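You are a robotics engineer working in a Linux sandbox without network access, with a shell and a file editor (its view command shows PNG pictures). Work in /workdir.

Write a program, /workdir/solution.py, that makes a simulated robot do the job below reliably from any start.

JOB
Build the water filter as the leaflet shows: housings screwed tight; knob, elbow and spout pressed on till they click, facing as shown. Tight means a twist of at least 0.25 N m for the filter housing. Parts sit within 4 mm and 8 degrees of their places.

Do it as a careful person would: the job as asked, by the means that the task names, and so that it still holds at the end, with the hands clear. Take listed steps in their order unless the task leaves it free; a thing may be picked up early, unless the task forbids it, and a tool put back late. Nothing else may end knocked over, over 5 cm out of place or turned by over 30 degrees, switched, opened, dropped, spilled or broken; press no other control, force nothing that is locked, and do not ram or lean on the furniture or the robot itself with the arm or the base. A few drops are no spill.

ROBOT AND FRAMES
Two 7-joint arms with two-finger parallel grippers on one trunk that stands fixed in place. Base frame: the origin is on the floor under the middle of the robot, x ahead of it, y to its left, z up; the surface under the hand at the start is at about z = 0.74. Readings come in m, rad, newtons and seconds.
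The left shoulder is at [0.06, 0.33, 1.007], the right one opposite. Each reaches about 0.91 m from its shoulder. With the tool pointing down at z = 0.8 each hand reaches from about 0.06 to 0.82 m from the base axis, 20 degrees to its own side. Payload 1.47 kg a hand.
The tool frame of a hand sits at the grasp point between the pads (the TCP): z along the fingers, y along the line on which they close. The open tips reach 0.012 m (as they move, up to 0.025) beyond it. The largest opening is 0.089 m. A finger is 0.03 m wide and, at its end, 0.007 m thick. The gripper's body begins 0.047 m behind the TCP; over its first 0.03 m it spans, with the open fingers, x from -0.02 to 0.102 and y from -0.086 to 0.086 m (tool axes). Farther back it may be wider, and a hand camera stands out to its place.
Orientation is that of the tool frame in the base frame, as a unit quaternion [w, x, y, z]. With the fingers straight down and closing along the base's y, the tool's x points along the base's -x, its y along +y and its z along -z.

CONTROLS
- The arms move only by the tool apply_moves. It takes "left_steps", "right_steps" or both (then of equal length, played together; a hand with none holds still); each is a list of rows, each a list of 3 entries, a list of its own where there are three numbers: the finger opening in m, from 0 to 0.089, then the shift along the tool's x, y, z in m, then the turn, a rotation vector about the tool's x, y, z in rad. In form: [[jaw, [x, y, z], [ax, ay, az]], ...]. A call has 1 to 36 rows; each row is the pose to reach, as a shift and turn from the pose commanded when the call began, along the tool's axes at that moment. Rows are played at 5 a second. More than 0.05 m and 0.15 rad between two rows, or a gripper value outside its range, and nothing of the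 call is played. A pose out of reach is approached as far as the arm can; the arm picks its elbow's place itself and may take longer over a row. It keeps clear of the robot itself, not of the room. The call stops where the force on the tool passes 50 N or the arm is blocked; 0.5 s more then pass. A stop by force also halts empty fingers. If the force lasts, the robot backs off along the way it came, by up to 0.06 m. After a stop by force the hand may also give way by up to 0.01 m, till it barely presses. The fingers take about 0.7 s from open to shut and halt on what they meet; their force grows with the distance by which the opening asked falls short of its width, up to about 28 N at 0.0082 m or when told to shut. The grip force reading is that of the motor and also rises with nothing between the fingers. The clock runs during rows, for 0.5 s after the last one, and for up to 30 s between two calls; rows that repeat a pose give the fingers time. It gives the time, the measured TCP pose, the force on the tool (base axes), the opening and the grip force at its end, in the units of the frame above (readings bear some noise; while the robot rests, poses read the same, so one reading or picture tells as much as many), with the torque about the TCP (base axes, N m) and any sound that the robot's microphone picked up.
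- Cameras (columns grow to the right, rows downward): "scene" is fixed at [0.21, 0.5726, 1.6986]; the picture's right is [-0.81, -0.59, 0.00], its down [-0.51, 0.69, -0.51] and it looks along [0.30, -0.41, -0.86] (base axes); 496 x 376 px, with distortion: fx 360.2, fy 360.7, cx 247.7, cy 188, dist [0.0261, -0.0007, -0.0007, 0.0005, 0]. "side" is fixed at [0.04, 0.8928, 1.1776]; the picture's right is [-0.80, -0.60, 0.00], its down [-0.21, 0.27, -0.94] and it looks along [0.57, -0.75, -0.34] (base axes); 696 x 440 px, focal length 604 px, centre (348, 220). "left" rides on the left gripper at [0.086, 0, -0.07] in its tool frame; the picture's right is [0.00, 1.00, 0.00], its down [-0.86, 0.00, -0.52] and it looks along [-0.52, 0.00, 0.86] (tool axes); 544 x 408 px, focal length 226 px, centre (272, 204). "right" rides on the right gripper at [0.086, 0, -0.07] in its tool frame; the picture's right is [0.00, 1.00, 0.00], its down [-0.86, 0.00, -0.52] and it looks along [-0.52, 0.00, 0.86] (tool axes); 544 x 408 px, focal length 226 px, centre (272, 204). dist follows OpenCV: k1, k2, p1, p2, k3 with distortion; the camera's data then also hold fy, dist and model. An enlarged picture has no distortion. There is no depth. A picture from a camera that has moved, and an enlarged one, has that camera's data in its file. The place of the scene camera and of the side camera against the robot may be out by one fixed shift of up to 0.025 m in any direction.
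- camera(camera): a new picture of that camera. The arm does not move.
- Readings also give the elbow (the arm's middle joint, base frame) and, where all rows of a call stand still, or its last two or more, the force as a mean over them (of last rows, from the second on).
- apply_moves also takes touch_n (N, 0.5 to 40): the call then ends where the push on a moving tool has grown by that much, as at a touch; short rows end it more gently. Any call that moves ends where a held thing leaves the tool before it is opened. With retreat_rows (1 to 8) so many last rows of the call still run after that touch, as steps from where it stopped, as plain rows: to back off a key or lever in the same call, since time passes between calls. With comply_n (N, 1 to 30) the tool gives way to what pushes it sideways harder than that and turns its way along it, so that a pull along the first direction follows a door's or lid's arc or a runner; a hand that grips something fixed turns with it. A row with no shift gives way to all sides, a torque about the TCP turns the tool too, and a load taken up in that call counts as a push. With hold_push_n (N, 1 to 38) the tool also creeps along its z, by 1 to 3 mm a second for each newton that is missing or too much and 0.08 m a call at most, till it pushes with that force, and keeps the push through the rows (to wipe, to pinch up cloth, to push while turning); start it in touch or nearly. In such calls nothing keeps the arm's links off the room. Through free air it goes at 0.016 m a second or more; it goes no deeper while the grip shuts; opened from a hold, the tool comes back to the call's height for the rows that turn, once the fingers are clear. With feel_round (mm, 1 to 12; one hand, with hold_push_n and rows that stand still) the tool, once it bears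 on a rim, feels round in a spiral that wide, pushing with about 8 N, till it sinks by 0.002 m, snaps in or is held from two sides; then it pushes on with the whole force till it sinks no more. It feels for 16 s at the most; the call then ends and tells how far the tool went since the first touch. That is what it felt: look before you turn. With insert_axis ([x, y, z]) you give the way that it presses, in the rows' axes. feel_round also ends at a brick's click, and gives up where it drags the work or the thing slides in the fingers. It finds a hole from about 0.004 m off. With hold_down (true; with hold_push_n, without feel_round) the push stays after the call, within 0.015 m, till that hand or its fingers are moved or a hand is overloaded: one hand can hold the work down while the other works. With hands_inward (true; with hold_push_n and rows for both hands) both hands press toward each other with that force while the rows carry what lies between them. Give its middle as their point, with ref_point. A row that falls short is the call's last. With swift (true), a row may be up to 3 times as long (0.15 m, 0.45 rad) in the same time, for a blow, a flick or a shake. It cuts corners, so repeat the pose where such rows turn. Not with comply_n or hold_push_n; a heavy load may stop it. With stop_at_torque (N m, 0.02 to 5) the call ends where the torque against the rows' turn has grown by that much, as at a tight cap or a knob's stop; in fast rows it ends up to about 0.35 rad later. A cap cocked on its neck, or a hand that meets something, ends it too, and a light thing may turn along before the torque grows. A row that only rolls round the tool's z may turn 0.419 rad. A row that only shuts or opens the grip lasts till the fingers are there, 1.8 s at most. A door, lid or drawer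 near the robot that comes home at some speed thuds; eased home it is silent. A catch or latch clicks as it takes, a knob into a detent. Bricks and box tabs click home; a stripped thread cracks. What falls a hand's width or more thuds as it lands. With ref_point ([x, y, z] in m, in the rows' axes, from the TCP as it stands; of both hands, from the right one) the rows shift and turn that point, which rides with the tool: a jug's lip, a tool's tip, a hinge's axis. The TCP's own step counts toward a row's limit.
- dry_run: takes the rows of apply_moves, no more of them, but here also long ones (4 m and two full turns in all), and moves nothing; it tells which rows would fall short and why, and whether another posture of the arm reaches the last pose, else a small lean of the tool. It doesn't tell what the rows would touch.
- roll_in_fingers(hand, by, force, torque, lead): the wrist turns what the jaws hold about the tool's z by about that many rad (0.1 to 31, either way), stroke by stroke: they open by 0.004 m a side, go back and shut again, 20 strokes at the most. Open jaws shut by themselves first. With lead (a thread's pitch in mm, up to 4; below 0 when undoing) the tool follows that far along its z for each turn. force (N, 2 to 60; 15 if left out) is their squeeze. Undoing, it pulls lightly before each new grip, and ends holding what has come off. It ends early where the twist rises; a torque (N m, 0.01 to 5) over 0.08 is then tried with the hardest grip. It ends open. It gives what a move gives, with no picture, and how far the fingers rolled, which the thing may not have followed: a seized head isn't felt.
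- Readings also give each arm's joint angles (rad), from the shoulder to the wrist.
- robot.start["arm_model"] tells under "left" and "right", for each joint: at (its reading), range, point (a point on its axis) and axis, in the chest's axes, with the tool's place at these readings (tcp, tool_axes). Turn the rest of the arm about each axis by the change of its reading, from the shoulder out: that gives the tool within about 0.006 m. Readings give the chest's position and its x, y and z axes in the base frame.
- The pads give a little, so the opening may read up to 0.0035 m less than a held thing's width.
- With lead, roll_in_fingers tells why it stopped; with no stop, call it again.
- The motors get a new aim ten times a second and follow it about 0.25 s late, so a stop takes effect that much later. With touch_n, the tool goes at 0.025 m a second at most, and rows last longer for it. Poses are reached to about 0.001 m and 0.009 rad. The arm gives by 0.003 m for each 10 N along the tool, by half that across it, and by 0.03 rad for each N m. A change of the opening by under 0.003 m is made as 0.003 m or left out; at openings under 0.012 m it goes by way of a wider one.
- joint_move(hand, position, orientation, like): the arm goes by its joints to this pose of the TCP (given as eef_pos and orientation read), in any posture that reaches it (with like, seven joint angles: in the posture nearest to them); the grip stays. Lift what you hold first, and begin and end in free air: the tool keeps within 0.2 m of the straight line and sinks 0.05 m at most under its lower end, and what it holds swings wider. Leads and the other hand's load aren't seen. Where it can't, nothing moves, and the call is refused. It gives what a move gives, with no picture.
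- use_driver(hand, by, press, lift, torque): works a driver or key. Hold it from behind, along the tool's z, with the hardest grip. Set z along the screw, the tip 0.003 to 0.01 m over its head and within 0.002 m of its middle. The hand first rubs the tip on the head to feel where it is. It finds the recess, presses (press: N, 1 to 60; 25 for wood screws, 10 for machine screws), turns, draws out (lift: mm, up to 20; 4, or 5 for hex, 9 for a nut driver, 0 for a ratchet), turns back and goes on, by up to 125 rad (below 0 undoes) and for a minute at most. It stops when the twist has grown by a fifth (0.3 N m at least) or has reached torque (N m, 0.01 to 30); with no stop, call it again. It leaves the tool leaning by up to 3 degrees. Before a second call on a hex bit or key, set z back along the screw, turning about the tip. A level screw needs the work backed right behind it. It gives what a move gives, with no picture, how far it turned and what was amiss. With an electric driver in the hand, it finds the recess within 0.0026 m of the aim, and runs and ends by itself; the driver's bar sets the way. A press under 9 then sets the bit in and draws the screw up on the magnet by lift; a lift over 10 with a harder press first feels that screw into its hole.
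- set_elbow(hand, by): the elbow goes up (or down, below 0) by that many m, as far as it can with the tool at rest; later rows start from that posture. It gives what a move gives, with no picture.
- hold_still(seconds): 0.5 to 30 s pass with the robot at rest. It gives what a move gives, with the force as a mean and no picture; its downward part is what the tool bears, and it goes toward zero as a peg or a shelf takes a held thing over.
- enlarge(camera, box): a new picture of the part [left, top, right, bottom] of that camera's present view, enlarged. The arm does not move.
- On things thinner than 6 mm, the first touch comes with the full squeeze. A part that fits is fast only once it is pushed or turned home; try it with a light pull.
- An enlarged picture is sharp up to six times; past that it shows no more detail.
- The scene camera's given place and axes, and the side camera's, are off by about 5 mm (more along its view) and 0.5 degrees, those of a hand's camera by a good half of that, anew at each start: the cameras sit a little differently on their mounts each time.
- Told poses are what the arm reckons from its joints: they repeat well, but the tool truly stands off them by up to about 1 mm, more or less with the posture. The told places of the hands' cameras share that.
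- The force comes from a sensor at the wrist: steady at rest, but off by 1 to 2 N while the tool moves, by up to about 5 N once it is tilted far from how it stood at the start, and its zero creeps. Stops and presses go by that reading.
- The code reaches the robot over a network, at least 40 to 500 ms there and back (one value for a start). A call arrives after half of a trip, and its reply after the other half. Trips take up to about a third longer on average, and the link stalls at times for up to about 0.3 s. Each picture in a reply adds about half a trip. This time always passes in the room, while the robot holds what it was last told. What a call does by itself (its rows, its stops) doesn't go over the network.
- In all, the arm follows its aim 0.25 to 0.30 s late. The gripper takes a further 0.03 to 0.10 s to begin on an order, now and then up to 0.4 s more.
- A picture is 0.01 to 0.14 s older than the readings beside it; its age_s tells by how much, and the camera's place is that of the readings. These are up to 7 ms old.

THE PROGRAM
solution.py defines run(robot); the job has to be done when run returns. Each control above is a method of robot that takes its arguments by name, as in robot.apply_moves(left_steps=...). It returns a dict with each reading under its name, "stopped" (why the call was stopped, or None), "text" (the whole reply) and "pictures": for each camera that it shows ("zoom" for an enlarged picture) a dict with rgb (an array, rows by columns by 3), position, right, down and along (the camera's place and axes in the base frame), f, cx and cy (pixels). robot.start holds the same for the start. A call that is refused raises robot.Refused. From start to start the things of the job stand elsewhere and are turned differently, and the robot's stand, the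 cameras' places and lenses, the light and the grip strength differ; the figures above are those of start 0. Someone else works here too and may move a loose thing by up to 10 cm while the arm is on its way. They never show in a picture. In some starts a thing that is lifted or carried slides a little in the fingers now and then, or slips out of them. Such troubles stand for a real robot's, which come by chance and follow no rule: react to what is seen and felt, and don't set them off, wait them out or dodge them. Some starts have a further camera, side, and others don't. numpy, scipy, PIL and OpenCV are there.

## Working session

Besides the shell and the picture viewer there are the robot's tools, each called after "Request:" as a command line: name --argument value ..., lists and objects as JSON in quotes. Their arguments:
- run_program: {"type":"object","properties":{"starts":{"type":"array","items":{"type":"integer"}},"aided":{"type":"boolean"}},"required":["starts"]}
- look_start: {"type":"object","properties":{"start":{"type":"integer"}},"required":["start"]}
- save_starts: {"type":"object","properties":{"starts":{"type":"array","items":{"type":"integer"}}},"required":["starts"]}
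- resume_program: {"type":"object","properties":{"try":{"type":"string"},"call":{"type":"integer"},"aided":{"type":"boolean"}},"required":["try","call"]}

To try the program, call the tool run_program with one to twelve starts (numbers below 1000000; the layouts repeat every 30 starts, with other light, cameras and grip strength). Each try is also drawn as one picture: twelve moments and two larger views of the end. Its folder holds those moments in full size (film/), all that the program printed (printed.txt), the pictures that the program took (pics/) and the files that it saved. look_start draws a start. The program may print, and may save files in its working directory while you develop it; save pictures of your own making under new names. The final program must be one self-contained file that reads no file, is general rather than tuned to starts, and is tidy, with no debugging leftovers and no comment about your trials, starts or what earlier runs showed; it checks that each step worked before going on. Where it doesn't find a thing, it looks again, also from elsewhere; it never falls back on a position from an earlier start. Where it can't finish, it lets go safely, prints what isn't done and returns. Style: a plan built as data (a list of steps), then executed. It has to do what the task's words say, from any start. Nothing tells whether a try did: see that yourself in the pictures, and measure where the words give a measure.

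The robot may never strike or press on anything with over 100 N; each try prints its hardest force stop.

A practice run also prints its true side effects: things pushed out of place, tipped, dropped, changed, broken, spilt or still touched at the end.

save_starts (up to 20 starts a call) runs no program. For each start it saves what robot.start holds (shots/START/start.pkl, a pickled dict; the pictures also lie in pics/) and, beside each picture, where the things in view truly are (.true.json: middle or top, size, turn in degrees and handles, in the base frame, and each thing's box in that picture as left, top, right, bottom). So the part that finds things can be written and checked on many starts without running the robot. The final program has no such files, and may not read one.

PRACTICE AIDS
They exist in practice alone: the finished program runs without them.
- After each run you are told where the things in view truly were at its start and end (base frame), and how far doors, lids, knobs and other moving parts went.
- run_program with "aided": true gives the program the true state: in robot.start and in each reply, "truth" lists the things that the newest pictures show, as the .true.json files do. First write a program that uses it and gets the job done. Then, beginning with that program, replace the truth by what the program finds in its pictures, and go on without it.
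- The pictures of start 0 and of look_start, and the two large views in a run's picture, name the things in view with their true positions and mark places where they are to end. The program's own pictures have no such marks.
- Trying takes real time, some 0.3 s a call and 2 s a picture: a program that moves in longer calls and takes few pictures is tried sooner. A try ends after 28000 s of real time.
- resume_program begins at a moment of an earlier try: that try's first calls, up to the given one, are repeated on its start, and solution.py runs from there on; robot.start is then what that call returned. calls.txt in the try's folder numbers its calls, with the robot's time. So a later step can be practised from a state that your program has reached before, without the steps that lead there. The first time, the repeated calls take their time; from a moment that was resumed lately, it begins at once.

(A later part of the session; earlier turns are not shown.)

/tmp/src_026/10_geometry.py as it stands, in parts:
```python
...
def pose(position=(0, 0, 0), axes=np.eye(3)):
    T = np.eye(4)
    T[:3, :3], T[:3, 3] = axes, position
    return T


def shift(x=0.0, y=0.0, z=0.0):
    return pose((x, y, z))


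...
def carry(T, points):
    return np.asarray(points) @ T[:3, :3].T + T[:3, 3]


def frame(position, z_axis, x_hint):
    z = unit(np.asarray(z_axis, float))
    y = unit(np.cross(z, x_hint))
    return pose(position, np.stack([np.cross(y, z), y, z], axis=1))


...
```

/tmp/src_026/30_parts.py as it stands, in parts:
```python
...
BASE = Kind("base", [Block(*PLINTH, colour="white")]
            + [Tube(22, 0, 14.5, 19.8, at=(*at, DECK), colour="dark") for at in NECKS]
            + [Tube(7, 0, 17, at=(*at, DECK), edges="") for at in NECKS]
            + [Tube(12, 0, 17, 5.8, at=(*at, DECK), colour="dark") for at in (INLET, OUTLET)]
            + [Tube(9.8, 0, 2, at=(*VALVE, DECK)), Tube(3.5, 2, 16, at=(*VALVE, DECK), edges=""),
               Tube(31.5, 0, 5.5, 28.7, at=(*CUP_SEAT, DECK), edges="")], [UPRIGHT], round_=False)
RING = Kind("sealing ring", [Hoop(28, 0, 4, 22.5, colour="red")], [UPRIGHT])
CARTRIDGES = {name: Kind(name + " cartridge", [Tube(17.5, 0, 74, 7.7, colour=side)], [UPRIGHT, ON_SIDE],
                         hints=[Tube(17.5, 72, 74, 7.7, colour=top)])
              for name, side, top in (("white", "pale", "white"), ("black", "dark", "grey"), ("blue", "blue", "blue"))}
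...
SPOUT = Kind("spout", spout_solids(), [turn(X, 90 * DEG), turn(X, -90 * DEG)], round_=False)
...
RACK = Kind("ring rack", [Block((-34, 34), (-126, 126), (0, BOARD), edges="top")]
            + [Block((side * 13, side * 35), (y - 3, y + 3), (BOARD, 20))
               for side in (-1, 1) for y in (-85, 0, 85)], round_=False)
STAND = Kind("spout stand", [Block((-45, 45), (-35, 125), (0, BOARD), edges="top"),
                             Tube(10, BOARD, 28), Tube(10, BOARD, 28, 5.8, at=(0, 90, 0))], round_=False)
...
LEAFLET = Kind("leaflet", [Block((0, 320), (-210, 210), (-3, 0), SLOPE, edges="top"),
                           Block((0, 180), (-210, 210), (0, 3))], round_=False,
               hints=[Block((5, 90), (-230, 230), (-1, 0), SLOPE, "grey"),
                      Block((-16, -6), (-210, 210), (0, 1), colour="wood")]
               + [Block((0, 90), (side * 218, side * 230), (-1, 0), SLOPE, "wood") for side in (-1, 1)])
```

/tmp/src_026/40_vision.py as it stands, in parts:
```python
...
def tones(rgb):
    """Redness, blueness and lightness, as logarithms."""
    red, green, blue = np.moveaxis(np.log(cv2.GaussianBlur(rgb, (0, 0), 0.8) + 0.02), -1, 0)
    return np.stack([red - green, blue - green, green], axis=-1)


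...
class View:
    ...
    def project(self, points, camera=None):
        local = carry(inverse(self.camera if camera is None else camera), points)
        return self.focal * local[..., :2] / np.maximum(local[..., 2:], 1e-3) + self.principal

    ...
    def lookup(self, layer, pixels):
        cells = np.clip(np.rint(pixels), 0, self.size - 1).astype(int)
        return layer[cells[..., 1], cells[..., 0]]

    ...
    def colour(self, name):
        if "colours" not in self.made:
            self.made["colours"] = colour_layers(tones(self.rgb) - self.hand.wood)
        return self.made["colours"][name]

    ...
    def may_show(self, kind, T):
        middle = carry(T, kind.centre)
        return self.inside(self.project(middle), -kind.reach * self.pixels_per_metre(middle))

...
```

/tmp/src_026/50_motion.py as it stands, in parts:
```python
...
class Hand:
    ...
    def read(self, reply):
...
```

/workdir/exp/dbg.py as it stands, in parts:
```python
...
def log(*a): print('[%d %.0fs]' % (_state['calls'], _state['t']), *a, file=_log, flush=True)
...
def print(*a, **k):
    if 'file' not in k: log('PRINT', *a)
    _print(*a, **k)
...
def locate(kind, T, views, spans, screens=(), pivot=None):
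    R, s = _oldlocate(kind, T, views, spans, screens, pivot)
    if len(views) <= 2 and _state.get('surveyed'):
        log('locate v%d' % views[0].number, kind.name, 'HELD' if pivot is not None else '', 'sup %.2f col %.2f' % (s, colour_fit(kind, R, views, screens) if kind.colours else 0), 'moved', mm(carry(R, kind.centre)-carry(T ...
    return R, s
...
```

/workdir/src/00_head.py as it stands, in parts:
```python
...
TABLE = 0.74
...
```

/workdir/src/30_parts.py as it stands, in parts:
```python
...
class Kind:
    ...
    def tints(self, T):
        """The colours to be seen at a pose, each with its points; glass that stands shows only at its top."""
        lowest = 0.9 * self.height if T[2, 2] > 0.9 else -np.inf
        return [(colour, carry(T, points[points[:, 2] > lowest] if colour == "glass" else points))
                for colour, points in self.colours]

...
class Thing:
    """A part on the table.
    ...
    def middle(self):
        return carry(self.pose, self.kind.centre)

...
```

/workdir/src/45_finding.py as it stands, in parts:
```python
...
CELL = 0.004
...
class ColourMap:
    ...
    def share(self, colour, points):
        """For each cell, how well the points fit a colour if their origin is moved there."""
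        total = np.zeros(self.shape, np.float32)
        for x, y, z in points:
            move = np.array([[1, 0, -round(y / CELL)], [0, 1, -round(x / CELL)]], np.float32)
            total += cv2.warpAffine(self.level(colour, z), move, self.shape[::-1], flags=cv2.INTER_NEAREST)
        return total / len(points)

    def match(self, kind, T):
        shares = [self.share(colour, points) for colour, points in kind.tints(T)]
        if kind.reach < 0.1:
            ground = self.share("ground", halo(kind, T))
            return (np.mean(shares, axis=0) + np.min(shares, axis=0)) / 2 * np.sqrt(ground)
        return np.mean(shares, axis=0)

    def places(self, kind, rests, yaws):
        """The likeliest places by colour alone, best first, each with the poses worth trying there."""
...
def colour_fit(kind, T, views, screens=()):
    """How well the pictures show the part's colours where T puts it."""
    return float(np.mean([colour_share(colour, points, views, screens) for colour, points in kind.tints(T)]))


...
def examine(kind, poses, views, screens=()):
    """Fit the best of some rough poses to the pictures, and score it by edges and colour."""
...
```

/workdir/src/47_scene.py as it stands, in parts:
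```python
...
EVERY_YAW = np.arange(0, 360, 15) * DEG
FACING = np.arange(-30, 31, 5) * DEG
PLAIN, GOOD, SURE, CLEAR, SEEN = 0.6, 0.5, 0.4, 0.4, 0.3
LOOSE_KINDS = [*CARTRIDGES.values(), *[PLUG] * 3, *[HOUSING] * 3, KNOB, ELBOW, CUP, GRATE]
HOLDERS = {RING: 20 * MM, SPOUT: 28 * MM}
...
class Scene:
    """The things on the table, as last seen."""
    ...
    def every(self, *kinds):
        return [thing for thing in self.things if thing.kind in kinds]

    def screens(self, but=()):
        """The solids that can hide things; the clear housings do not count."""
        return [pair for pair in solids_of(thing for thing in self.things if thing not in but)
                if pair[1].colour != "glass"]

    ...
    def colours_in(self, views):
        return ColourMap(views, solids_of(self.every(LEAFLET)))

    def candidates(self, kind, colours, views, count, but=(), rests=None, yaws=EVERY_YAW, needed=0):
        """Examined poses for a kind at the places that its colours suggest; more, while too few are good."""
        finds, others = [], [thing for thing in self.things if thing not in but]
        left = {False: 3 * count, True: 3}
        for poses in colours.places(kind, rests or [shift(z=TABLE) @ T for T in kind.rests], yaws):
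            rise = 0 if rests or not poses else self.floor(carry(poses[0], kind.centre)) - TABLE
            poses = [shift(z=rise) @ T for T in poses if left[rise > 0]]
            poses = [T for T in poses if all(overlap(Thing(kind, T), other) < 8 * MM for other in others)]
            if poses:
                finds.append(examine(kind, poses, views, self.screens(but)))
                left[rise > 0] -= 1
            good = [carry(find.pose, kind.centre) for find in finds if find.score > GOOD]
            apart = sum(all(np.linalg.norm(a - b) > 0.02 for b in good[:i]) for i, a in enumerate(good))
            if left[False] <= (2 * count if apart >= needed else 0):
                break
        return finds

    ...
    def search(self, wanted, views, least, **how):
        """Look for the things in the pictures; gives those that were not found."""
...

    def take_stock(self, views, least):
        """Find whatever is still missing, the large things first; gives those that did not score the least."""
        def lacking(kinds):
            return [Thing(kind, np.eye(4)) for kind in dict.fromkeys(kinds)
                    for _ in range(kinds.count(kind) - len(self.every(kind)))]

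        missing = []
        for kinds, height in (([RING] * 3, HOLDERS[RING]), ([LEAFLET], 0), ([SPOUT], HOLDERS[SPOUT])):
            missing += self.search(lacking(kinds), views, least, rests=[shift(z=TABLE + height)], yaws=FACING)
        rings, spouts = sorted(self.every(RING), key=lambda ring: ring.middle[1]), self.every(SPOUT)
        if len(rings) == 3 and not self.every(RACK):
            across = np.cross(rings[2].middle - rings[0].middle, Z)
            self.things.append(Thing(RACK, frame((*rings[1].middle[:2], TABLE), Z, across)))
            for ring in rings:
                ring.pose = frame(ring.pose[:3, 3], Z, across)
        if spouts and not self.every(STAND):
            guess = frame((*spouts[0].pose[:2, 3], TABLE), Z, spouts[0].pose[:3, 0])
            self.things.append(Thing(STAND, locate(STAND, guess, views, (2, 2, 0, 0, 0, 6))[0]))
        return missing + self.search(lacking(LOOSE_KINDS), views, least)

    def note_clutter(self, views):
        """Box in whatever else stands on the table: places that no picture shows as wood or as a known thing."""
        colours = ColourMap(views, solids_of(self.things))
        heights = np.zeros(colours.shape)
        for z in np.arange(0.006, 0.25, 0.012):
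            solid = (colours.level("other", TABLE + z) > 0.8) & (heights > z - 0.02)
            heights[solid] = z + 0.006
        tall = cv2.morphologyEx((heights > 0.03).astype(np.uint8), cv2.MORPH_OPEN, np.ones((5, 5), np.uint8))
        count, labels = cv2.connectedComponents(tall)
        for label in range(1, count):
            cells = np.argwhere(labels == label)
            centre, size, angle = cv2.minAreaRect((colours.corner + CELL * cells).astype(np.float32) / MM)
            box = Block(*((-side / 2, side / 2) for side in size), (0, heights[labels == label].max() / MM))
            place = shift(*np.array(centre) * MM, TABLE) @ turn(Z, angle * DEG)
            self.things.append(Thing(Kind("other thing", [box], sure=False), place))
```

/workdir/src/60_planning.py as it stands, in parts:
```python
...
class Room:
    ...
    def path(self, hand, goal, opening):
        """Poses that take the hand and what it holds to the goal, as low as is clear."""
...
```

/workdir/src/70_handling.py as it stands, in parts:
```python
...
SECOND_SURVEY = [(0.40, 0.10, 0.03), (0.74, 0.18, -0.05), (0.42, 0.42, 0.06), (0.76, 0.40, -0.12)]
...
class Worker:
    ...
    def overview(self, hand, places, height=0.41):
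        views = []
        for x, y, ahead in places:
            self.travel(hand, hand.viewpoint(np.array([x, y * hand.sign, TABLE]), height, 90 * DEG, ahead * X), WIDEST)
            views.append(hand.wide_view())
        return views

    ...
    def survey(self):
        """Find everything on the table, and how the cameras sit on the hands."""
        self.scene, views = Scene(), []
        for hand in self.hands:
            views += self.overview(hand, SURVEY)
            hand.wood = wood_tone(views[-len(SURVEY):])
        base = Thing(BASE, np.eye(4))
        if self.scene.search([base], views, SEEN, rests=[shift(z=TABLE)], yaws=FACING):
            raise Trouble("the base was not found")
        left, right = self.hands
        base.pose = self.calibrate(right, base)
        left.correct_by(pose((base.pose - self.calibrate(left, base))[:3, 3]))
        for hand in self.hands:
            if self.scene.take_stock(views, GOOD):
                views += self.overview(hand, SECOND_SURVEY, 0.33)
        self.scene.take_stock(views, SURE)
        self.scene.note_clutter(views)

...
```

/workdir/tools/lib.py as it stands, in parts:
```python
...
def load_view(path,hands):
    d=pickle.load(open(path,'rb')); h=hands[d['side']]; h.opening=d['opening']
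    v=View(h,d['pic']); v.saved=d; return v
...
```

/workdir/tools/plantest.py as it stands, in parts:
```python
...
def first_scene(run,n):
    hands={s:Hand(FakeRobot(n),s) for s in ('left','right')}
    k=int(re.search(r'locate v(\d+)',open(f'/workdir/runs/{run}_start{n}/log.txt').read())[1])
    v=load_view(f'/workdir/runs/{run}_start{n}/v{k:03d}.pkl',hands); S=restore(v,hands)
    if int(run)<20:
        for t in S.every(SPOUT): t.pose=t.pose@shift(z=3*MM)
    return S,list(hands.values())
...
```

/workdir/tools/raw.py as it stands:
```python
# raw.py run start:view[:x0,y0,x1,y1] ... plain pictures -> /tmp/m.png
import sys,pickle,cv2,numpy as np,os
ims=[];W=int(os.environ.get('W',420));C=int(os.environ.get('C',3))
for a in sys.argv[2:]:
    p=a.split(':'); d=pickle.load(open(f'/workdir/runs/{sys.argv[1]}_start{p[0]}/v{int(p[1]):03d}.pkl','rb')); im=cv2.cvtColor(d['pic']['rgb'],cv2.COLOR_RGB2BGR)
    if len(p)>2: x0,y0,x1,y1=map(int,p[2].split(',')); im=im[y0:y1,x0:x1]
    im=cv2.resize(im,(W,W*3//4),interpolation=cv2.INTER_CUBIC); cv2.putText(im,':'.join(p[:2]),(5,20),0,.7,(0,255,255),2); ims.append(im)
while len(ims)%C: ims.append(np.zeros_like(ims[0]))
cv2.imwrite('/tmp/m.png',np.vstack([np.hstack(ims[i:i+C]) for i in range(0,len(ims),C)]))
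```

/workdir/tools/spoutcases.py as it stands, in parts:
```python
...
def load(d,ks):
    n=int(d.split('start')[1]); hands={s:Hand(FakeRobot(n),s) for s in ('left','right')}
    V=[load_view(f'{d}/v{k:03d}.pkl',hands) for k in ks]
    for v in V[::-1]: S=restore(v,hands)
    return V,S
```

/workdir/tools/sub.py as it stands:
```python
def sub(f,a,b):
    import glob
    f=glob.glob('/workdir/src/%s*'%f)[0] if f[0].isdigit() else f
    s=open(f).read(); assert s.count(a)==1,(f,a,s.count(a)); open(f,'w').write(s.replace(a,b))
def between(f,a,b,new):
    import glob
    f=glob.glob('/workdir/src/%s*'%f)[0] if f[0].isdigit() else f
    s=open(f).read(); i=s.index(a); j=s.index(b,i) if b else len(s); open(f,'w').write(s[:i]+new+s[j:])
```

```bash
cd /workdir; grep -v '^  \.' runs/028_start215/log.txt | sed -n '405,500p' | cut -c1-200; cat /tmp/o2
```

```text
[373 745s]   . l [0.5882 0.219  0.8741] w52.0 F [0.7 0.2 0.2] J3 2.2 J7 -2.2 E1.25 
[373 745s] LOWERED filter housing True [-0.9 -0.2 -1. ]
[374 746s]   . l [0.588  0.2191 0.8741] w61.2 F [-0.2  0.6  0. ] J3 2.2 J7 -2.2 E1.25 
[375 747s]   . l [0.5897 0.2182 0.875 ] w61.2 F [-0.3  0.5  0. ] J3 2.2 J7 -2.2 E1.25 
[376 749s]   . l [0.5891 0.2186 0.8742] w61.2 F [-0.2  0.4  0.2] J3 2.2 J7 -2.2 E1.25 
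[377 750s]   . l [0.5892 0.2185 0.8755] w61.2 F [-0.3  0.3  0. ] J3 2.2 J7 -2.2 E1.25 
[378 800s]   . l [0.5879 0.2203 0.8719] w65.1 F [0.2 0.4 0.2] J3 1.8 J7 -0.9 E1.20  fingers rolled: 10.996
[379 837s]   . l [0.5874 0.2206 0.8688] w65.5 F [-0.2  0.3  0. ] J3 1.9 J7 -1.7 E1.22 the twist at the wrist rose to the torque asked for fingers rolled: 7.487
[380 838s]   . l [0.5874 0.2206 0.8688] w60.5 F [0.  0.4 0. ] J3 1.9 J7 -1.7 E1.22 
[381 841s]   . l [0.5874 0.22   0.9389] w60.5 F [0.2 0.2 0. ] J3 1.8 J7 -1.6 E1.23 
[381 841s] DONE housing screwed onto the left neck
[382 844s]   . l [0.3343 0.5171 1.0401] w60.5 F [ 0.1  0.2 -0.1] J3 0.6 J7 -2.2 E1.27 
[383 846s]   . l [0.3323 0.5158 1.0396] w60.5 F [ 0.1  0.6 -0.1] J3 0.0 J7 -1.9 E1.29 
[384 849s]   . l [0.5109 0.1034 0.967 ] w88.3 F [0.1 1.  0. ] J3 1.3 J7 0.1 E1.28 
[385 850s]   . l [0.5108 0.1035 0.967 ] w88.3 F [0.  0.5 0. ] J3 1.3 J7 0.1 E1.28 
[386 850s] locate v70 outline of the base  sup 0.86 col 0.00 moved [-0.8  1.7  0. ] [0.  0.  0.2] 
[386 850s] BASE moved [-0.9  1.8  0. ] [0.   0.   0.17]
[386 850s] TAKE [ 0.53  -0.33   0.767] filter housing r c6.4 g0.0 w52 p-30 [yaw147 lean61>yaw-149 lean29] to [0.37 0.   0.74]
[387 859s]   . l [0.3322 0.5168 1.0388] w88.3 F [ 0.1  0.3 -0.1] J3 -0.0 J7 -1.8 E1.29 
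[388 865s]   . r [ 0.4634 -0.2886  0.8471] w66.0 F [ 2.4 -1.4  2.6] J3 1.6 J7 2.1 E1.11 
[389 866s]   . r [ 0.4634 -0.2888  0.8474] w66.0 F [ 2.5 -1.5  2.9] J3 1.6 J7 2.1 E1.11 
[390 866s] locate v71 filter housing  sup 0.63 col 0.79 moved [ 1.  -0.7  0. ] [ 0.  -0.  -0.1] 
[391 869s]   . r [ 0.4645 -0.2891  0.8475] w66.0 F [ 2.1 -1.   3. ] J3 1.6 J7 2.1 E1.11 
[392 873s]   . r [ 0.4983 -0.3106  0.7817] w66.0 F [ 2.5 -0.6  2.8] J3 1.9 J7 2.1 E1.02 
[393 874s]   . r [ 0.5    -0.3119  0.7775] w66.0 F [ 2.3 -1.1  3.4] J3 1.9 J7 2.1 E1.02 
[394 876s]   . r [ 0.501  -0.3124  0.7778] w66.0 F [ 2.1 -0.9  3.2] J3 1.9 J7 2.1 E1.02 
[395 877s]   . r [ 0.5003 -0.3111  0.7766] w66.0 F [ 2.3 -1.1  2.9] J3 1.9 J7 2.1 E1.02 
[396 879s]   . r [ 0.5003 -0.3111  0.7767] w52.0 F [ 2.5 -0.9  3.1] J3 1.9 J7 2.1 E1.02 
[397 881s]   . r [ 0.5006 -0.3115  0.812 ] w52.0 F [ 2.1 -0.8  2. ] J3 1.8 J7 2.1 E1.05 
[398 888s]   . r [ 0.3562 -0.0197  0.8507] w52.0 F [ 0.2 -0.4 -0.1] J3 2.6 J7 3.1 E1.11  right hand out of reach, approached as far as the arm can: row 24 (row 24: joint 6, 7 at its end (1 is at the s
[398 888s] SHORT [22.7 24.9 -0.1] [-2.14 -1.06  2.56  1.09 -2.63 -1.66  3.06]
[399 888s]   . r [ 0.3563 -0.0196  0.8502] w52.0 F [ 0.5 -0.6 -0.1] J3 2.6 J7 3.1 E1.11 
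[400 888s] locate v72 filter housing HELD sup 0.67 col 0.67 moved [-0.2 -0.1  9.7] [-0.2  0.4 -0. ] 
[400 888s] locate v72 filter housing HELD sup 0.56 col 0.70 moved [ 4.4  2.5 -1.6] [ 3.4 -6.  -0. ] 
[400 888s] locate v72 filter housing HELD sup 0.67 col 0.67 moved [5.7 3.3 6.6] [-0.1  0.1  0. ] 
[400 888s] held v72 filter housing True moved [0.1 0.2 0.1] [-0.3 -0.7  0.1] 
[401 890s]   . r [ 0.3574 -0.0182  0.8503] w52.0 F [ 0.3 -0.6  0.8] J3 2.6 J7 3.1 E1.11  right hand out of reach, approached as far as the arm can: row 1 (row 1: joint 6, 7 at its end (1 is at the sho
[401 890s] SHORT [21.2 23.2  0.5] [-2.13 -1.06  2.55  1.09 -2.62 -1.65  3.06]
[402 891s]   . r [ 0.3592 -0.0173  0.8497] w52.0 F [ 0.8 -0.7  0.2] J3 2.5 J7 3.1 E1.11  right hand out of reach, approached as far as the arm can: row 1 (row 1: joint 6, 7 at its end (1 is at the sho
[402 891s] SHORT [19.4 22.3  1.1] [-2.14 -1.07  2.55  1.07 -2.62 -1.66  3.06]
[403 892s]   . r [ 0.3597 -0.0155  0.8493] w52.0 F [ 0.4 -0.4  0.3] J3 2.5 J7 3.1 E1.11  right hand out of reach, approached as far as the arm can: row 1 (row 1: joint 6, 7 at its end (1 is at the sho
[403 892s] SHORT [18.9 20.5  1.5] [-2.14 -1.07  2.55  1.07 -2.61 -1.65  3.06]
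[403 892s] PRINT housing screwed onto the: the right hand cannot reach its place
[404 893s]   . r [ 0.359  -0.0164  0.8569] w52.0 F [ 0.4 -0.7  0.1] J3 2.5 J7 3.1 E1.11  right hand out of reach, approached as far as the arm can: row 1 (row 1: joint 6, 7 at its end (1 is at the sho
[404 893s] SHORT [ 0.7  0.9 43.1] [-2.13 -1.06  2.54  1.07 -2.61 -1.66  3.05]
[405 896s]   . r [ 0.3317 -0.518   1.0384] w52.0 F [0.6 0.  0.2] J3 1.5 J7 1.0 E1.29 
[406 899s]   . r [ 0.5781 -0.5472  1.1462] w52.0 F [ 2.3 -1.3  1.9] J3 1.0 J7 0.1 E1.29 
[407 900s]   . r [ 0.5832 -0.5833  1.2034] w52.0 F [ 1.8 -1.1  2.2] J3 0.8 J7 -0.2 E1.30 
[408 901s]   . r [ 0.5548 -0.6273  1.2411] w52.0 F [ 3.  -1.4  3.3] J3 0.7 J7 -0.5 E1.29 
[409 903s]   . r [ 0.5041 -0.6634  1.2446] w52.0 F [ 2.7 -2.4  2.6] J3 0.6 J7 -0.8 E1.29 
[410 904s]   . r [ 0.4464 -0.6792  1.2123] w52.0 F [ 2.8 -1.6  2.7] J3 0.4 J7 -1.1 E1.29 
[411 905s]   . r [ 0.3947 -0.6622  1.1521] w52.0 F [ 2.2 -1.4  1.8] J3 0.3 J7 -1.3 E1.29 
[412 906s]   . r [ 0.3575 -0.6067  1.0862] w52.0 F [ 1.5 -0.4  1. ] J3 0.2 J7 -1.6 E1.29 
[413 908s]   . r [ 0.3329 -0.5168  1.0393] w52.0 F [ 0.4 -0.3  0.5] J3 0.0 J7 -1.9 E1.29 
[414 914s]   . r [ 0.5003 -0.3118  0.8262] w52.0 F [ 2.5 -1.   2.1] J3 1.9 J7 1.6 E1.10 
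[415 920s]   . r [ 0.501  -0.3122  0.7768] w52.0 F [ 2.6 -0.6  3.6] J3 2.0 J7 1.8 E1.05 stopped in row 27 (right hand): TOUCH; the commanded pose now lies on the row's line, as f
[416 921s]   . r [ 0.5009 -0.3121  0.7768] w61.2 F [ 2.1 -1.   3.4] J3 2.0 J7 1.7 E1.05 
[417 924s]   . r [ 0.4643 -0.2888  0.8467] w61.2 F [ 2.5 -1.3  3.1] J3 1.8 J7 1.6 E1.12 
[418 930s]   . r [ 0.3325 -0.5147  1.0407] w61.2 F [ 0.8 -0.2  0.9] J3 -0.7 J7 -1.4 E1.25 
[419 932s]   . r [ 0.3326 -0.5169  1.0394] w61.2 F [0.3 0.4 0.8] J3 0.0 J7 -1.9 E1.29 
[420 934s]   . r [ 0.433  -0.4262  0.9748] w88.8 F [-0.3  0.1  0.8] J3 -0.1 J7 -2.3 E1.30 
[422 936s]   . r [ 0.6032 -0.3858  0.9745] w88.8 F [-0.8  0.1 -0.3] J3 0.0 J7 -1.8 E1.25 
[424 939s]   . r [ 0.5258 -0.336   0.9734] w88.8 F [-0.5 -0.1  0.3] J3 0.0 J7 -2.0 E1.30 
[425 939s] doubtful v75 []
[425 939s] claim filter ho 0.72 [ 0.529 -0.335  0.767] z-0.0 | filter ho 0.71 [ 0.529 -0.335  0.767] z-0.0 | filter ho 0.69 [ 0.529 -0.335  0.768] z-0.0 | filter ho 0.62 [ 0.529 -0.335  0.767] z-0.0 |
[426 946s]   . r [0.5159 0.0816 0.9662] w88.8 F [ 0.5 -0.1  1.3] J3 0.4 J7 0.7 E1.28 
[427 947s]   . r [0.5159 0.0813 0.9663] w88.8 F [ 0.5 -0.1  1.2] J3 0.4 J7 0.7 E1.28 
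[428 947s] locate v76 outline of the base  sup 0.97 col 0.00 moved [0.3 0.2 0. ] [0.  0.  0.1] 
[428 947s] TAKE [ 0.529 -0.335  0.767] filter housing r c6.4 g0.0 w52 p-30 [yaw146 lean61>yaw105 lean29] to [0.37 0.   0.74]
[429 955s]   . r [ 0.4655 -0.2932  0.8472] w66.0 F [ 2.4 -1.2  2.9] J3 0.2 J7 2.7 E1.30 
[430 957s]   . r [ 0.4653 -0.2936  0.8471] w66.0 F [ 2.2 -1.   3. ] J3 0.2 J7 2.7 E1.30 
[431 957s] locate v77 filter housing  sup 0.65 col 0.77 moved [-0.1 -0.   0. ] [-0.  -0.   0.1] 
[432 959s]   . r [ 0.4653 -0.2935  0.8472] w66.0 F [ 2.  -1.1  3.2] J3 0.2 J7 2.7 E1.30 
[433 963s]   . r [ 0.4976 -0.3153  0.7807] w66.0 F [ 1.9 -0.9  3.1] J3 0.2 J7 2.9 E1.27 
[434 965s]   . r [ 0.4997 -0.3165  0.7768] w66.0 F [ 2.3 -1.2  3.2] J3 0.2 J7 2.9 E1.27 
[435 966s]   . r [ 0.4991 -0.3153  0.7773] w66.0 F [ 2.2 -0.9  3.1] J3 0.2 J7 2.9 E1.27 
[436 968s]   . r [ 0.4991 -0.3153  0.7773] w50.8 F [ 2.2 -0.8  3.3] J3 0.2 J7 2.9 E1.27 
[437 970s]   . r [ 0.4989 -0.3154  0.812 ] w50.8 F [ 2.4 -1.3  2. ] J3 0.2 J7 2.8 E1.29 
[438 976s]   . r [ 0.3737 -0.0105  0.8504] w50.8 F [-1.5  0.  -0.6] J3 -1.3 J7 1.1 E1.29 
[439 977s]   . r [ 0.3737 -0.0106  0.8503] w50.8 F [-1.4  0.1 -0.6] J3 -1.3 J7 1.1 E1.29 
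[440 977s] locate v78 filter housing HELD sup 0.57 col 0.71 moved [-0.2  0.6  9.5] [0.9 0.2 0. ] 
[440 977s] locate v78 filter housing HELD sup 0.56 col 0.71 moved [ 2.5 -9.2 -0.2] [ 0.1  0.  -0. ] 
[440 977s] locate v78 filter housing HELD sup 0.55 col 0.71 moved [ 1.6 -5.9  6.3] [ 0.4  0.1 -0. ] 
[440 977s] held v78 filter housing True moved [0.1 0.1 0.2] [-0.5 -1.3  0.3] 
[441 979s]   . r [ 0.3734 -0.0099  0.8514] w50.8 F [-1.5  0.  -0.6] J3 -1.3 J7 1.2 E1.29 
[442 981s]   . r [ 0.3721 -0.0093  0.8503] w50.8 F [-1.2 -0.2 -0.6] J3 -1.3 J7 1.2 E1.29 
[443 982s]   . r [ 0.3717 -0.0105  0.85  ] w50.8 F [-1.   0.3 -1. ] J3 -1.3 J7 1.2 E1.30 
[444 984s]   . r [ 0.3727 -0.0099  0.8301] w50.8 F [-0.8  0.  -0.4] J3 -1.2 J7 1.1 E1.29 
[445 986s]   . r [ 0.372  -0.0093  0.8253] w50.8 F [-1.   0.4  0.7] J3 -1.2 J7 1.0 E1.28 stopped in row 6 (right hand): TOUCH; the commanded pose now lies on the row's line, as fa
[445 986s] LOWERED filter housing True [-0.2  0.6  0. ]
[446 987s]   . r [ 0.372  -0.0093  0.8253] w61.2 F [-0.8  0.4  0.1] J3 -1.2 J7 1.0 E1.28 
[447 990s]   . r [ 0.377  -0.0275  0.895 ] w61.2 F [-0.9  0.1  0. ] J3 -1.1 J7 1.6 E1.30 
[447 990s] TAKE [0.37  0.    0.789] filter housing l c0.8 g0.0 w52 p0 [yaw105 lean0>yaw60 lean0] to [0.588 0.135 0.787]
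[448 996s]   . r [ 0.3327 -0.5181  1.038 ] w61.2 F [0.4 0.1 0.7] J3 -0.8 J7 -0.9 E1.11 
[449 999s]   . r [ 0.3328 -0.517   1.0393] w61.2 F [ 0.2 -0.4  0.7] J3 0.0 J7 -1.9 E1.29 
[450 1003s]   . l [ 0.3708 -0.0007  0.8972] w66.5 F [-0.3  0.3  0.2] J3 1.2 J7 -0.4 E1.30 
```

```bash
cd /workdir; W=500 C=4 python3 tools/raw.py 028 215:22 215:23 215:24 215:25 215:28 215:29 215:32 215:33; cat /tmp/o2
```

```text
028:208 [('0.43', [0.671, -0.242, 0.76], '0.98'), ('0.30', [0.629, 0.494, 0.758], '0.86')] 7s
     r c6.1 w42 p90>yaw-90 lean4 z0.0 [ 0.44 -0.  ] ; l c12.1 w19 p-40>yaw-90 lean39 z1.0 [0.52 0.29] 60s
```

View /tmp/m.png

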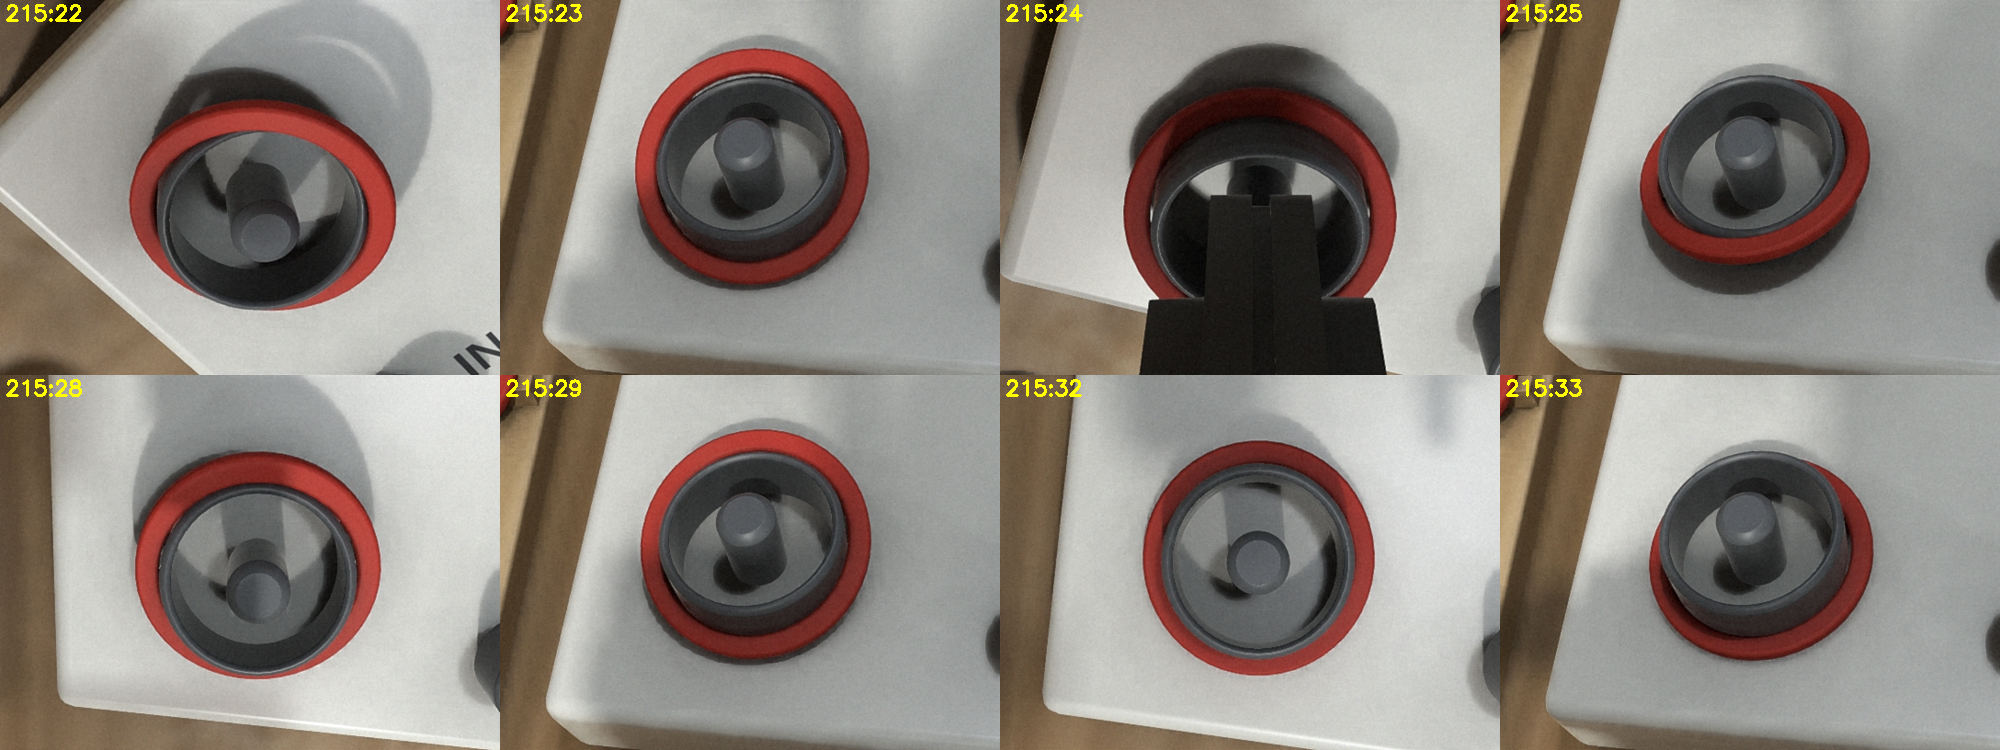

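```bash
cd /workdir; cat tools/plantest.py | head -60; cat tools/lib.py | head -70
```

```text
# plantest.py run:start ...  plans the whole job on the surveyed scene
exec(open('/workdir/tools/lib.py').read())
import re
def first_scene(run,n):
    hands={s:Hand(FakeRobot(n),s) for s in ('left','right')}
    k=int(re.search(r'locate v(\d+)',open(f'/workdir/runs/{run}_start{n}/log.txt').read())[1])
    v=load_view(f'/workdir/runs/{run}_start{n}/v{k:03d}.pkl',hands); S=restore(v,hands)
    if int(run)<20:
        for t in S.every(SPOUT): t.pose=t.pose@shift(z=3*MM)
    return S,list(hands.values())
def target_of(S,step):
    mate=S.every(step.mate)[0]
    return Target(raised(mate.pose @ step.seat, step.short * MM), mate, step.short*MM, step.depth * MM, step.fix is screw_on)
if __name__=='__main__':
  for a in sys.argv[1:]:
    run,n=a.split(':'); S,hands=first_scene(run,int(n)); t00=time.time(); moves=0; out=[]
    for step in PLAN:
        t0=time.time(); loose=[t for t in S.every(step.kind) if not t.built_in]
        if not loose: out.append('missing '+step.words); continue
        target=target_of(S,step)
        route=min((find_route(hands,t,target,S) for t in loose),key=route_cost); moves+=len(route)
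        if not route or len(route)>2 or max(m.cost for m in route)>9 or time.time()-t0>12: out.append('%s %.0fs: '%(step.words[:8]+step.words[-11:-5],time.time()-t0)+(' ; '.join(map(describe,route)) or 'NONE'))
        t=route[0].thing if route else loose[0]
        t.pose=target.mate.pose@step.seat; t.built_in=True
    print('==',a,moves,'moves %.0fs'%(time.time()-t00),*['\n   '+o for o in out],sep=' ',flush=True)
import sys, os, glob, pickle, time, json
os.environ['OMP_NUM_THREADS']='1'; os.environ['OPENBLAS_NUM_THREADS']='1'
src=''.join(open(f).read() for f in sorted(glob.glob('/workdir/src/*.py')))
exec(compile(src,'src','exec'))
np.set_printoptions(precision=4, suppress=True, linewidth=200)
class FakeRobot:
    def __init__(s,n): s.start=pickle.load(open(f'/workdir/shots/{n%30}/start.pkl','rb'))
def load_view(path,hands):
    d=pickle.load(open(path,'rb')); h=hands[d['side']]; h.opening=d['opening']
    v=View(h,d['pic']); v.saved=d; return v
def load_run(dirn,n):
    r=FakeRobot(n); hands={s:Hand(r,s) for s in ('left','right')}
    return hands,[load_view(f,hands) for f in sorted(glob.glob(dirn+'/v*.pkl'))]
def survey_dir(n): return '/workdir/runs/%s_start%d'%('011' if n==0 else '012',n)
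def bgr(v): return cv2.cvtColor((v.rgb*255).astype('u1'),cv2.COLOR_RGB2BGR)
def draw(v,things,scale=1,img=None,col=(0,255,0),screens=()):
    if img is None: img=cv2.resize(bgr(v),None,fx=scale,fy=scale,interpolation=cv2.INTER_CUBIC)
    for kind,T in things:
        m=v.visible_edges(T,kind,screens)
        for p in m.pixels: cv2.circle(img,(int(round(((p[0]+.5)*scale-.5)*16)),int(round(((p[1]+.5)*scale-.5)*16))),int(16*0.8),col,-1,cv2.LINE_AA,4)
    return img
def montage(imgs,cols,path,scale=1):
    h=max(i.shape[0] for i in imgs); w=max(i.shape[1] for i in imgs); rows=(len(imgs)+cols-1)//cols
    out=np.zeros((rows*h,cols*w,3),'u1')
    for k,i in enumerate(imgs): out[k//cols*h:k//cols*h+i.shape[0],k%cols*w:k%cols*w+i.shape[1]]=i
    cv2.imwrite(path,cv2.resize(out,None,fx=scale,fy=scale,interpolation=cv2.INTER_AREA))
KINDS={k.name:k for k in [BASE,RING,PLUG,HOUSING,KNOB,ELBOW,CUP,GRATE,SPOUT,RACK,STAND,LEAFLET,*CARTRIDGES.values()]}
def load_scene(n):
    d={}
    for f in glob.glob('/workdir/exp/scenes*.pkl'): d.update(pickle.load(open(f,'rb')))
    S=Scene(); S.things=[Thing(KINDS[k],T) for k,T in d[n]]; r=FakeRobot(n)
    return S,[Hand(r,s) for s in ('left','right')]
def describe(m):
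    if not m: return 'none'
    h=m.hold; G=m.target.pose@h
    f=lambda T:'yaw%d lean%d'%(heading(-T[:3,0])/DEG,angle_between(T[:3,2],-Z)/DEG)
    return '%s c%.1f w%.0f p%d>%s z%.1f %s'%(m.hand.side[0],m.cost,m.grip.width*1000,m.grip.pitch,f(G),m.target.pose[2,2],m.target.pose[:2,3].round(2))
def restore(v,hands):
    """scene and hand state as they were when the view was taken"""
    d=v.saved; h=hands[d['side']]; h.lens_error=d['lens']; h.offset=d.get('offset',np.eye(4)); h.wood=d['wood']
    S=Scene()
    for t in d['things']:
        if t[0] in KINDS: S.things.append(Thing(KINDS[t[0]],t[1])); S.things[-1].built_in=len(t)>2 and t[2]
    for h_ in S.every(HOUSING):
        for t in S.things: t.fast|=bool(h_.built_in and t.built_in and np.linalg.norm((t.middle-h_.middle)[:2])<0.01)
    return S
```

```bash
cd /workdir; cat > tools/resurvey.py <<'E'
exec(open('/workdir/tools/plantest.py').read().split("if __name__")[0])
def survey_views(run,n):
    d=f'/workdir/runs/{run}_start{n}'
    S,hands=first_scene(run,n); H={h.side:h for h in hands}
    k=int(re.search(r'locate v(\d+)',open(d+'/log.txt').read())[1])
    V=[load_view(f'{d}/v{i:03d}.pkl',H) for i in range(1,k+1)]
    for i in range(k,k+120):
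        if not os.path.exists(f'{d}/v{i:03d}.pkl'): break
        s=pickle.load(open(f'{d}/v{i:03d}.pkl','rb')); h=H[s['side']]
        if not getattr(h,'_set',0): h.lens_error=s['lens']; h.offset=s['offset']; h.wood=s['wood']; h._set=1
        if all(getattr(h,'_set',0) for h in hands): break
    return S,hands,V
E
cat > /tmp/t2.py <<'E'
exec(open('/workdir/tools/resurvey.py').read())
S0,hands,V=survey_views('028',203)
print(len(V),[h.wood for h in hands])
W=V[:10]
kind=CARTRIDGES['white']
T=shift(0.459,0.472,TABLE)
for leaflet in (0,1):
    S=Scene(); S.things=[t for t in S0.things if t.kind in (BASE,RING,SPOUT,RACK,STAND) or (leaflet and t.kind is LEAFLET)]
    cm=S.colours_in(W)
    m=cm.match(kind,shift(z=TABLE)@kind.rests[0]); c=((T[:2,3]-cm.corner)/CELL).astype(int)
    print('match',m[c[0]-3:c[0]+4,c[1]-3:c[1]+4].max(),[ (col,cm.share(col,p)[c[0],c[1]]) for col,p in kind.tints(shift(z=TABLE))])
    for i,poses in enumerate(cm.places(kind,[shift(z=TABLE)@R for R in kind.rests],EVERY_YAW)):
        if poses: print('  ',i,carry(poses[0],kind.centre).round(3))
        if i>25: break
    f=examine(kind,[T],W,S.screens()); print(f.score,f.pose[:3,3],colour_fit(kind,f.pose,W))
for v in W:
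    if v.may_show(kind,T):
        for z in (0.03,0.074):
            p=v.project(carry(T,np.array([[0.012,0,z]]))); print(v.saved['side'],z,(v.lookup(tones(v.rgb),p)-v.hand.wood).round(2),v.lookup(v.colour('pale'),p),v.lookup(v.colour('white'),p))
E
python3 /tmp/t2.py
```

```text
23 [array([ 0.2183, -0.3648, -0.7966], dtype=float32), array([ 0.1947, -0.3201, -0.8946], dtype=float32)]
match 0.74055815 [('pale', np.float32(0.74015474)), ('white', np.float32(0.9026715))]
   0 [0.52  0.084 0.777]
   1 [ 0.524 -0.028  0.777]
   2 [0.516 0.152 0.777]
   3 [ 0.524 -0.028  0.777]
   4 [0.516 0.112 0.777]
   5 [0.52  0.128 0.777]
   6 [0.52  0.004 0.777]
   7 [0.52  0.176 0.777]
   8 [0.52  0.196 0.777]
   9 [0.508 0.044 0.777]
   10 [ 0.54  -0.02   0.777]
   11 [0.504 0.232 0.757]
   12 [ 0.62  -0.032  0.757]
   13 [ 0.556 -0.024  0.777]
   14 [0.516 0.244 0.757]
   15 [ 0.608 -0.044  0.757]
   16 [ 0.576 -0.024  0.777]
   17 [ 0.576 -0.044  0.777]
   18 [ 0.6   -0.008  0.777]
   19 [ 0.568 -0.012  0.777]
   20 [0.62  0.032 0.757]
   21 [0.54  0.224 0.777]
   22 [0.6   0.024 0.777]
   23 [0.58  0.012 0.777]
   24 [0.816 0.228 0.777]
   25 [0.812 0.264 0.777]
   26 [0.624 0.224 0.757]
0.7095777340848844 [0.459  0.4727 0.74  ] 0.8469158496732025
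match 0.74055815 [('pale', np.float32(0.74015474)), ('white', np.float32(0.9026715))]
   0 [0.52  0.084 0.777]
   1 [ 0.524 -0.028  0.777]
   2 [0.516 0.152 0.777]
   3 [ 0.524 -0.028  0.777]
   4 [0.516 0.112 0.777]
   5 [0.52  0.128 0.777]
   6 [0.52  0.004 0.777]
   7 [0.52  0.176 0.777]
   8 [0.52  0.196 0.777]
   9 [0.508 0.044 0.777]
   10 [ 0.54  -0.02   0.777]
   11 [0.504 0.232 0.757]
   12 [ 0.62  -0.032  0.757]
   13 [ 0.556 -0.024  0.777]
   14 [0.516 0.244 0.757]
   15 [ 0.608 -0.044  0.757]
   16 [ 0.576 -0.024  0.777]
   17 [ 0.576 -0.044  0.777]
   18 [ 0.6   -0.008  0.777]
   19 [ 0.568 -0.012  0.777]
   20 [0.62  0.032 0.757]
   21 [0.54  0.224 0.777]
   22 [0.6   0.024 0.777]
   23 [0.58  0.012 0.777]
   24 [0.624 0.224 0.757]
   25 [0.62  0.128 0.757]
   26 [0.592 0.252 0.757]
0.7095777340848844 [0.459  0.4727 0.74  ] 0.8469158496732025
left 0.03 [[-0.14  0.25 -1.96]] [0] [0]
left 0.074 [[-0.05  0.04 -1.45]] [0] [0]
left 0.03 [[-0.08  0.12 -0.26]] [255] [4]
left 0.074 [[-0.17  0.22  0.48]] [255] [255]
left 0.03 [[-0.02  0.02 -0.36]] [0] [0]
left 0.074 [[-0.18  0.24  0.65]] [255] [255]
left 0.03 [[-0.18  0.24  0.63]] [255] [255]
left 0.074 [[-0.19  0.23  0.66]] [255] [255]
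```

```bash
cd /workdir; cat > /tmp/e.py <<'E'
exec(open('/workdir/tools/sub.py').read())
between('47','    def take_stock(self, views, least):','    def note_clutter(self, views):','''    def lacking(self, kinds):
        return [Thing(kind, np.eye(4)) for kind in dict.fromkeys(kinds)
                for _ in range(kinds.count(kind) - len(self.every(kind)))]

    def find_fixtures(self, views, least):
        """Find the rings on their rack, the leaflet and the spout on its stand; gives what is still missing."""
        missing = []
        for kinds, height in (([RING] * 3, HOLDERS[RING]), ([LEAFLET], 0), ([SPOUT], HOLDERS[SPOUT])):
            missing += self.search(self.lacking(kinds), views, least, rests=[shift(z=TABLE + height)], yaws=FACING)
        rings, spouts = sorted(self.every(RING), key=lambda ring: ring.middle[1]), self.every(SPOUT)
        if len(rings) == 3 and not self.every(RACK):
            across = np.cross(rings[2].middle - rings[0].middle, Z)
            self.things.append(Thing(RACK, frame((*rings[1].middle[:2], TABLE), Z, across)))
            for ring in rings:
                ring.pose = frame(ring.pose[:3, 3], Z, across)
        if spouts and not self.every(STAND):
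            guess = frame((*spouts[0].pose[:2, 3], TABLE), Z, spouts[0].pose[:3, 0])
            self.things.append(Thing(STAND, locate(STAND, guess, views, (2, 2, 0, 0, 0, 6))[0]))
        return missing

    def find_loose_parts(self, views, least):
        """Find the parts that lie on the bare table; gives those still missing."""
        return self.search(self.lacking(LOOSE_KINDS), views, least)

''')
sub('47','if find.score > GOOD]','if find.score > PLAIN]')
sub('70','''            if self.scene.take_stock(views, GOOD):
                views += self.overview(hand, SECOND_SURVEY, 0.33)
        self.scene.take_stock(views, SURE)
''','''            if self.scene.find_fixtures(views, GOOD) or self.scene.find_loose_parts(views, GOOD):
                views += self.overview(hand, SECOND_SURVEY, 0.33)
        self.scene.find_fixtures(views, SURE)
        self.scene.find_loose_parts(views, SURE)
''')
E
cat tools/sub.py; python3 /tmp/e.py; grep -n 'take_stock' -r src exp/dbg.py; sed -n '/def lacking/,/def note_clutter/p' src/47_scene.py | tail -12
```

```text
def sub(f,a,b):
    import glob
    f=glob.glob('/workdir/src/%s*'%f)[0] if f[0].isdigit() else f
    s=open(f).read(); assert s.count(a)==1,(f,a,s.count(a)); open(f,'w').write(s.replace(a,b))
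def between(f,a,b,new):
    import glob
    f=glob.glob('/workdir/src/%s*'%f)[0] if f[0].isdigit() else f
    s=open(f).read(); i=s.index(a); j=s.index(b,i) if b else len(s); open(f,'w').write(s[:i]+new+s[j:])
            for ring in rings:
                ring.pose = frame(ring.pose[:3, 3], Z, across)
        if spouts and not self.every(STAND):
            guess = frame((*spouts[0].pose[:2, 3], TABLE), Z, spouts[0].pose[:3, 0])
            self.things.append(Thing(STAND, locate(STAND, guess, views, (2, 2, 0, 0, 0, 6))[0]))
        return missing

    def find_loose_parts(self, views, least):
        """Find the parts that lie on the bare table; gives those still missing."""
        return self.search(self.lacking(LOOSE_KINDS), views, least)

    def note_clutter(self, views):
```

```bash
cd /workdir; cat > /tmp/t3.py <<'E'
exec(open('/workdir/tools/resurvey.py').read())
for a in sys.argv[1:]:
    run,n=a.split(':'); n=int(n)
    S0,hands,V=survey_views(run,n); t0=time.time()
    extra=V[18:-1]; W=V[:10]; S=Scene(); S.things=S0.every(BASE); notes=[]
    for k in range(2):
        m=S.find_fixtures(W,GOOD) or S.find_loose_parts(W,GOOD)
        if m: notes.append([t.kind.name for t in m]); W=W+extra[4*k:4*k+4]
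    m=S.find_fixtures(W,SURE)+S.find_loose_parts(W,SURE); S.note_clutter(W)
    diff=[(t.kind.name,t.middle.round(3).tolist()) for t in S.things if t.kind.sure and min([np.linalg.norm(t.middle-o.middle) for o in S0.every(t.kind)]+[1])>0.008]
    print(a,len(extra),notes,'missing',[t.kind.name for t in m],'diff',diff,'clutter',sum(not t.kind.sure for t in S.things),'%.0fs'%(time.time()-t0),flush=True)
E
(python3 /tmp/t3.py 028:203 028:202 028:204 028:206 028:208 028:210 > /tmp/o3 2>&1 &) ; python3 /tmp/t3.py 028:212 028:215 028:219 028:222 028:227 028:229; sleep 30; cat /tmp/o3
```

```text
028:212 8 [['spout'], ['spout']] missing [] diff [] clutter 5 57s
028:215 0 [] missing [] diff [] clutter 5 29s
028:219 0 [] missing [] diff [] clutter 3 30s
028:222 0 [] missing [] diff [] clutter 2 27s
028:227 0 [] missing [] diff [] clutter 6 24s
028:229 0 [] missing [] diff [] clutter 3 24s
028:203 4 [['leaflet']] missing [] diff [('white cartridge', [0.459, 0.472, 0.777])] clutter 3 45s
028:202 0 [] missing [] diff [] clutter 3 29s
028:204 0 [] missing [] diff [] clutter 2 28s
028:206 0 [] missing [] diff [] clutter 3 29s
028:208 0 [] missing [] diff [('inlet elbow', [0.671, -0.241, 0.76])] clutter 3 30s
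028:210 0 [] missing [] diff [] clutter 4 27s
```

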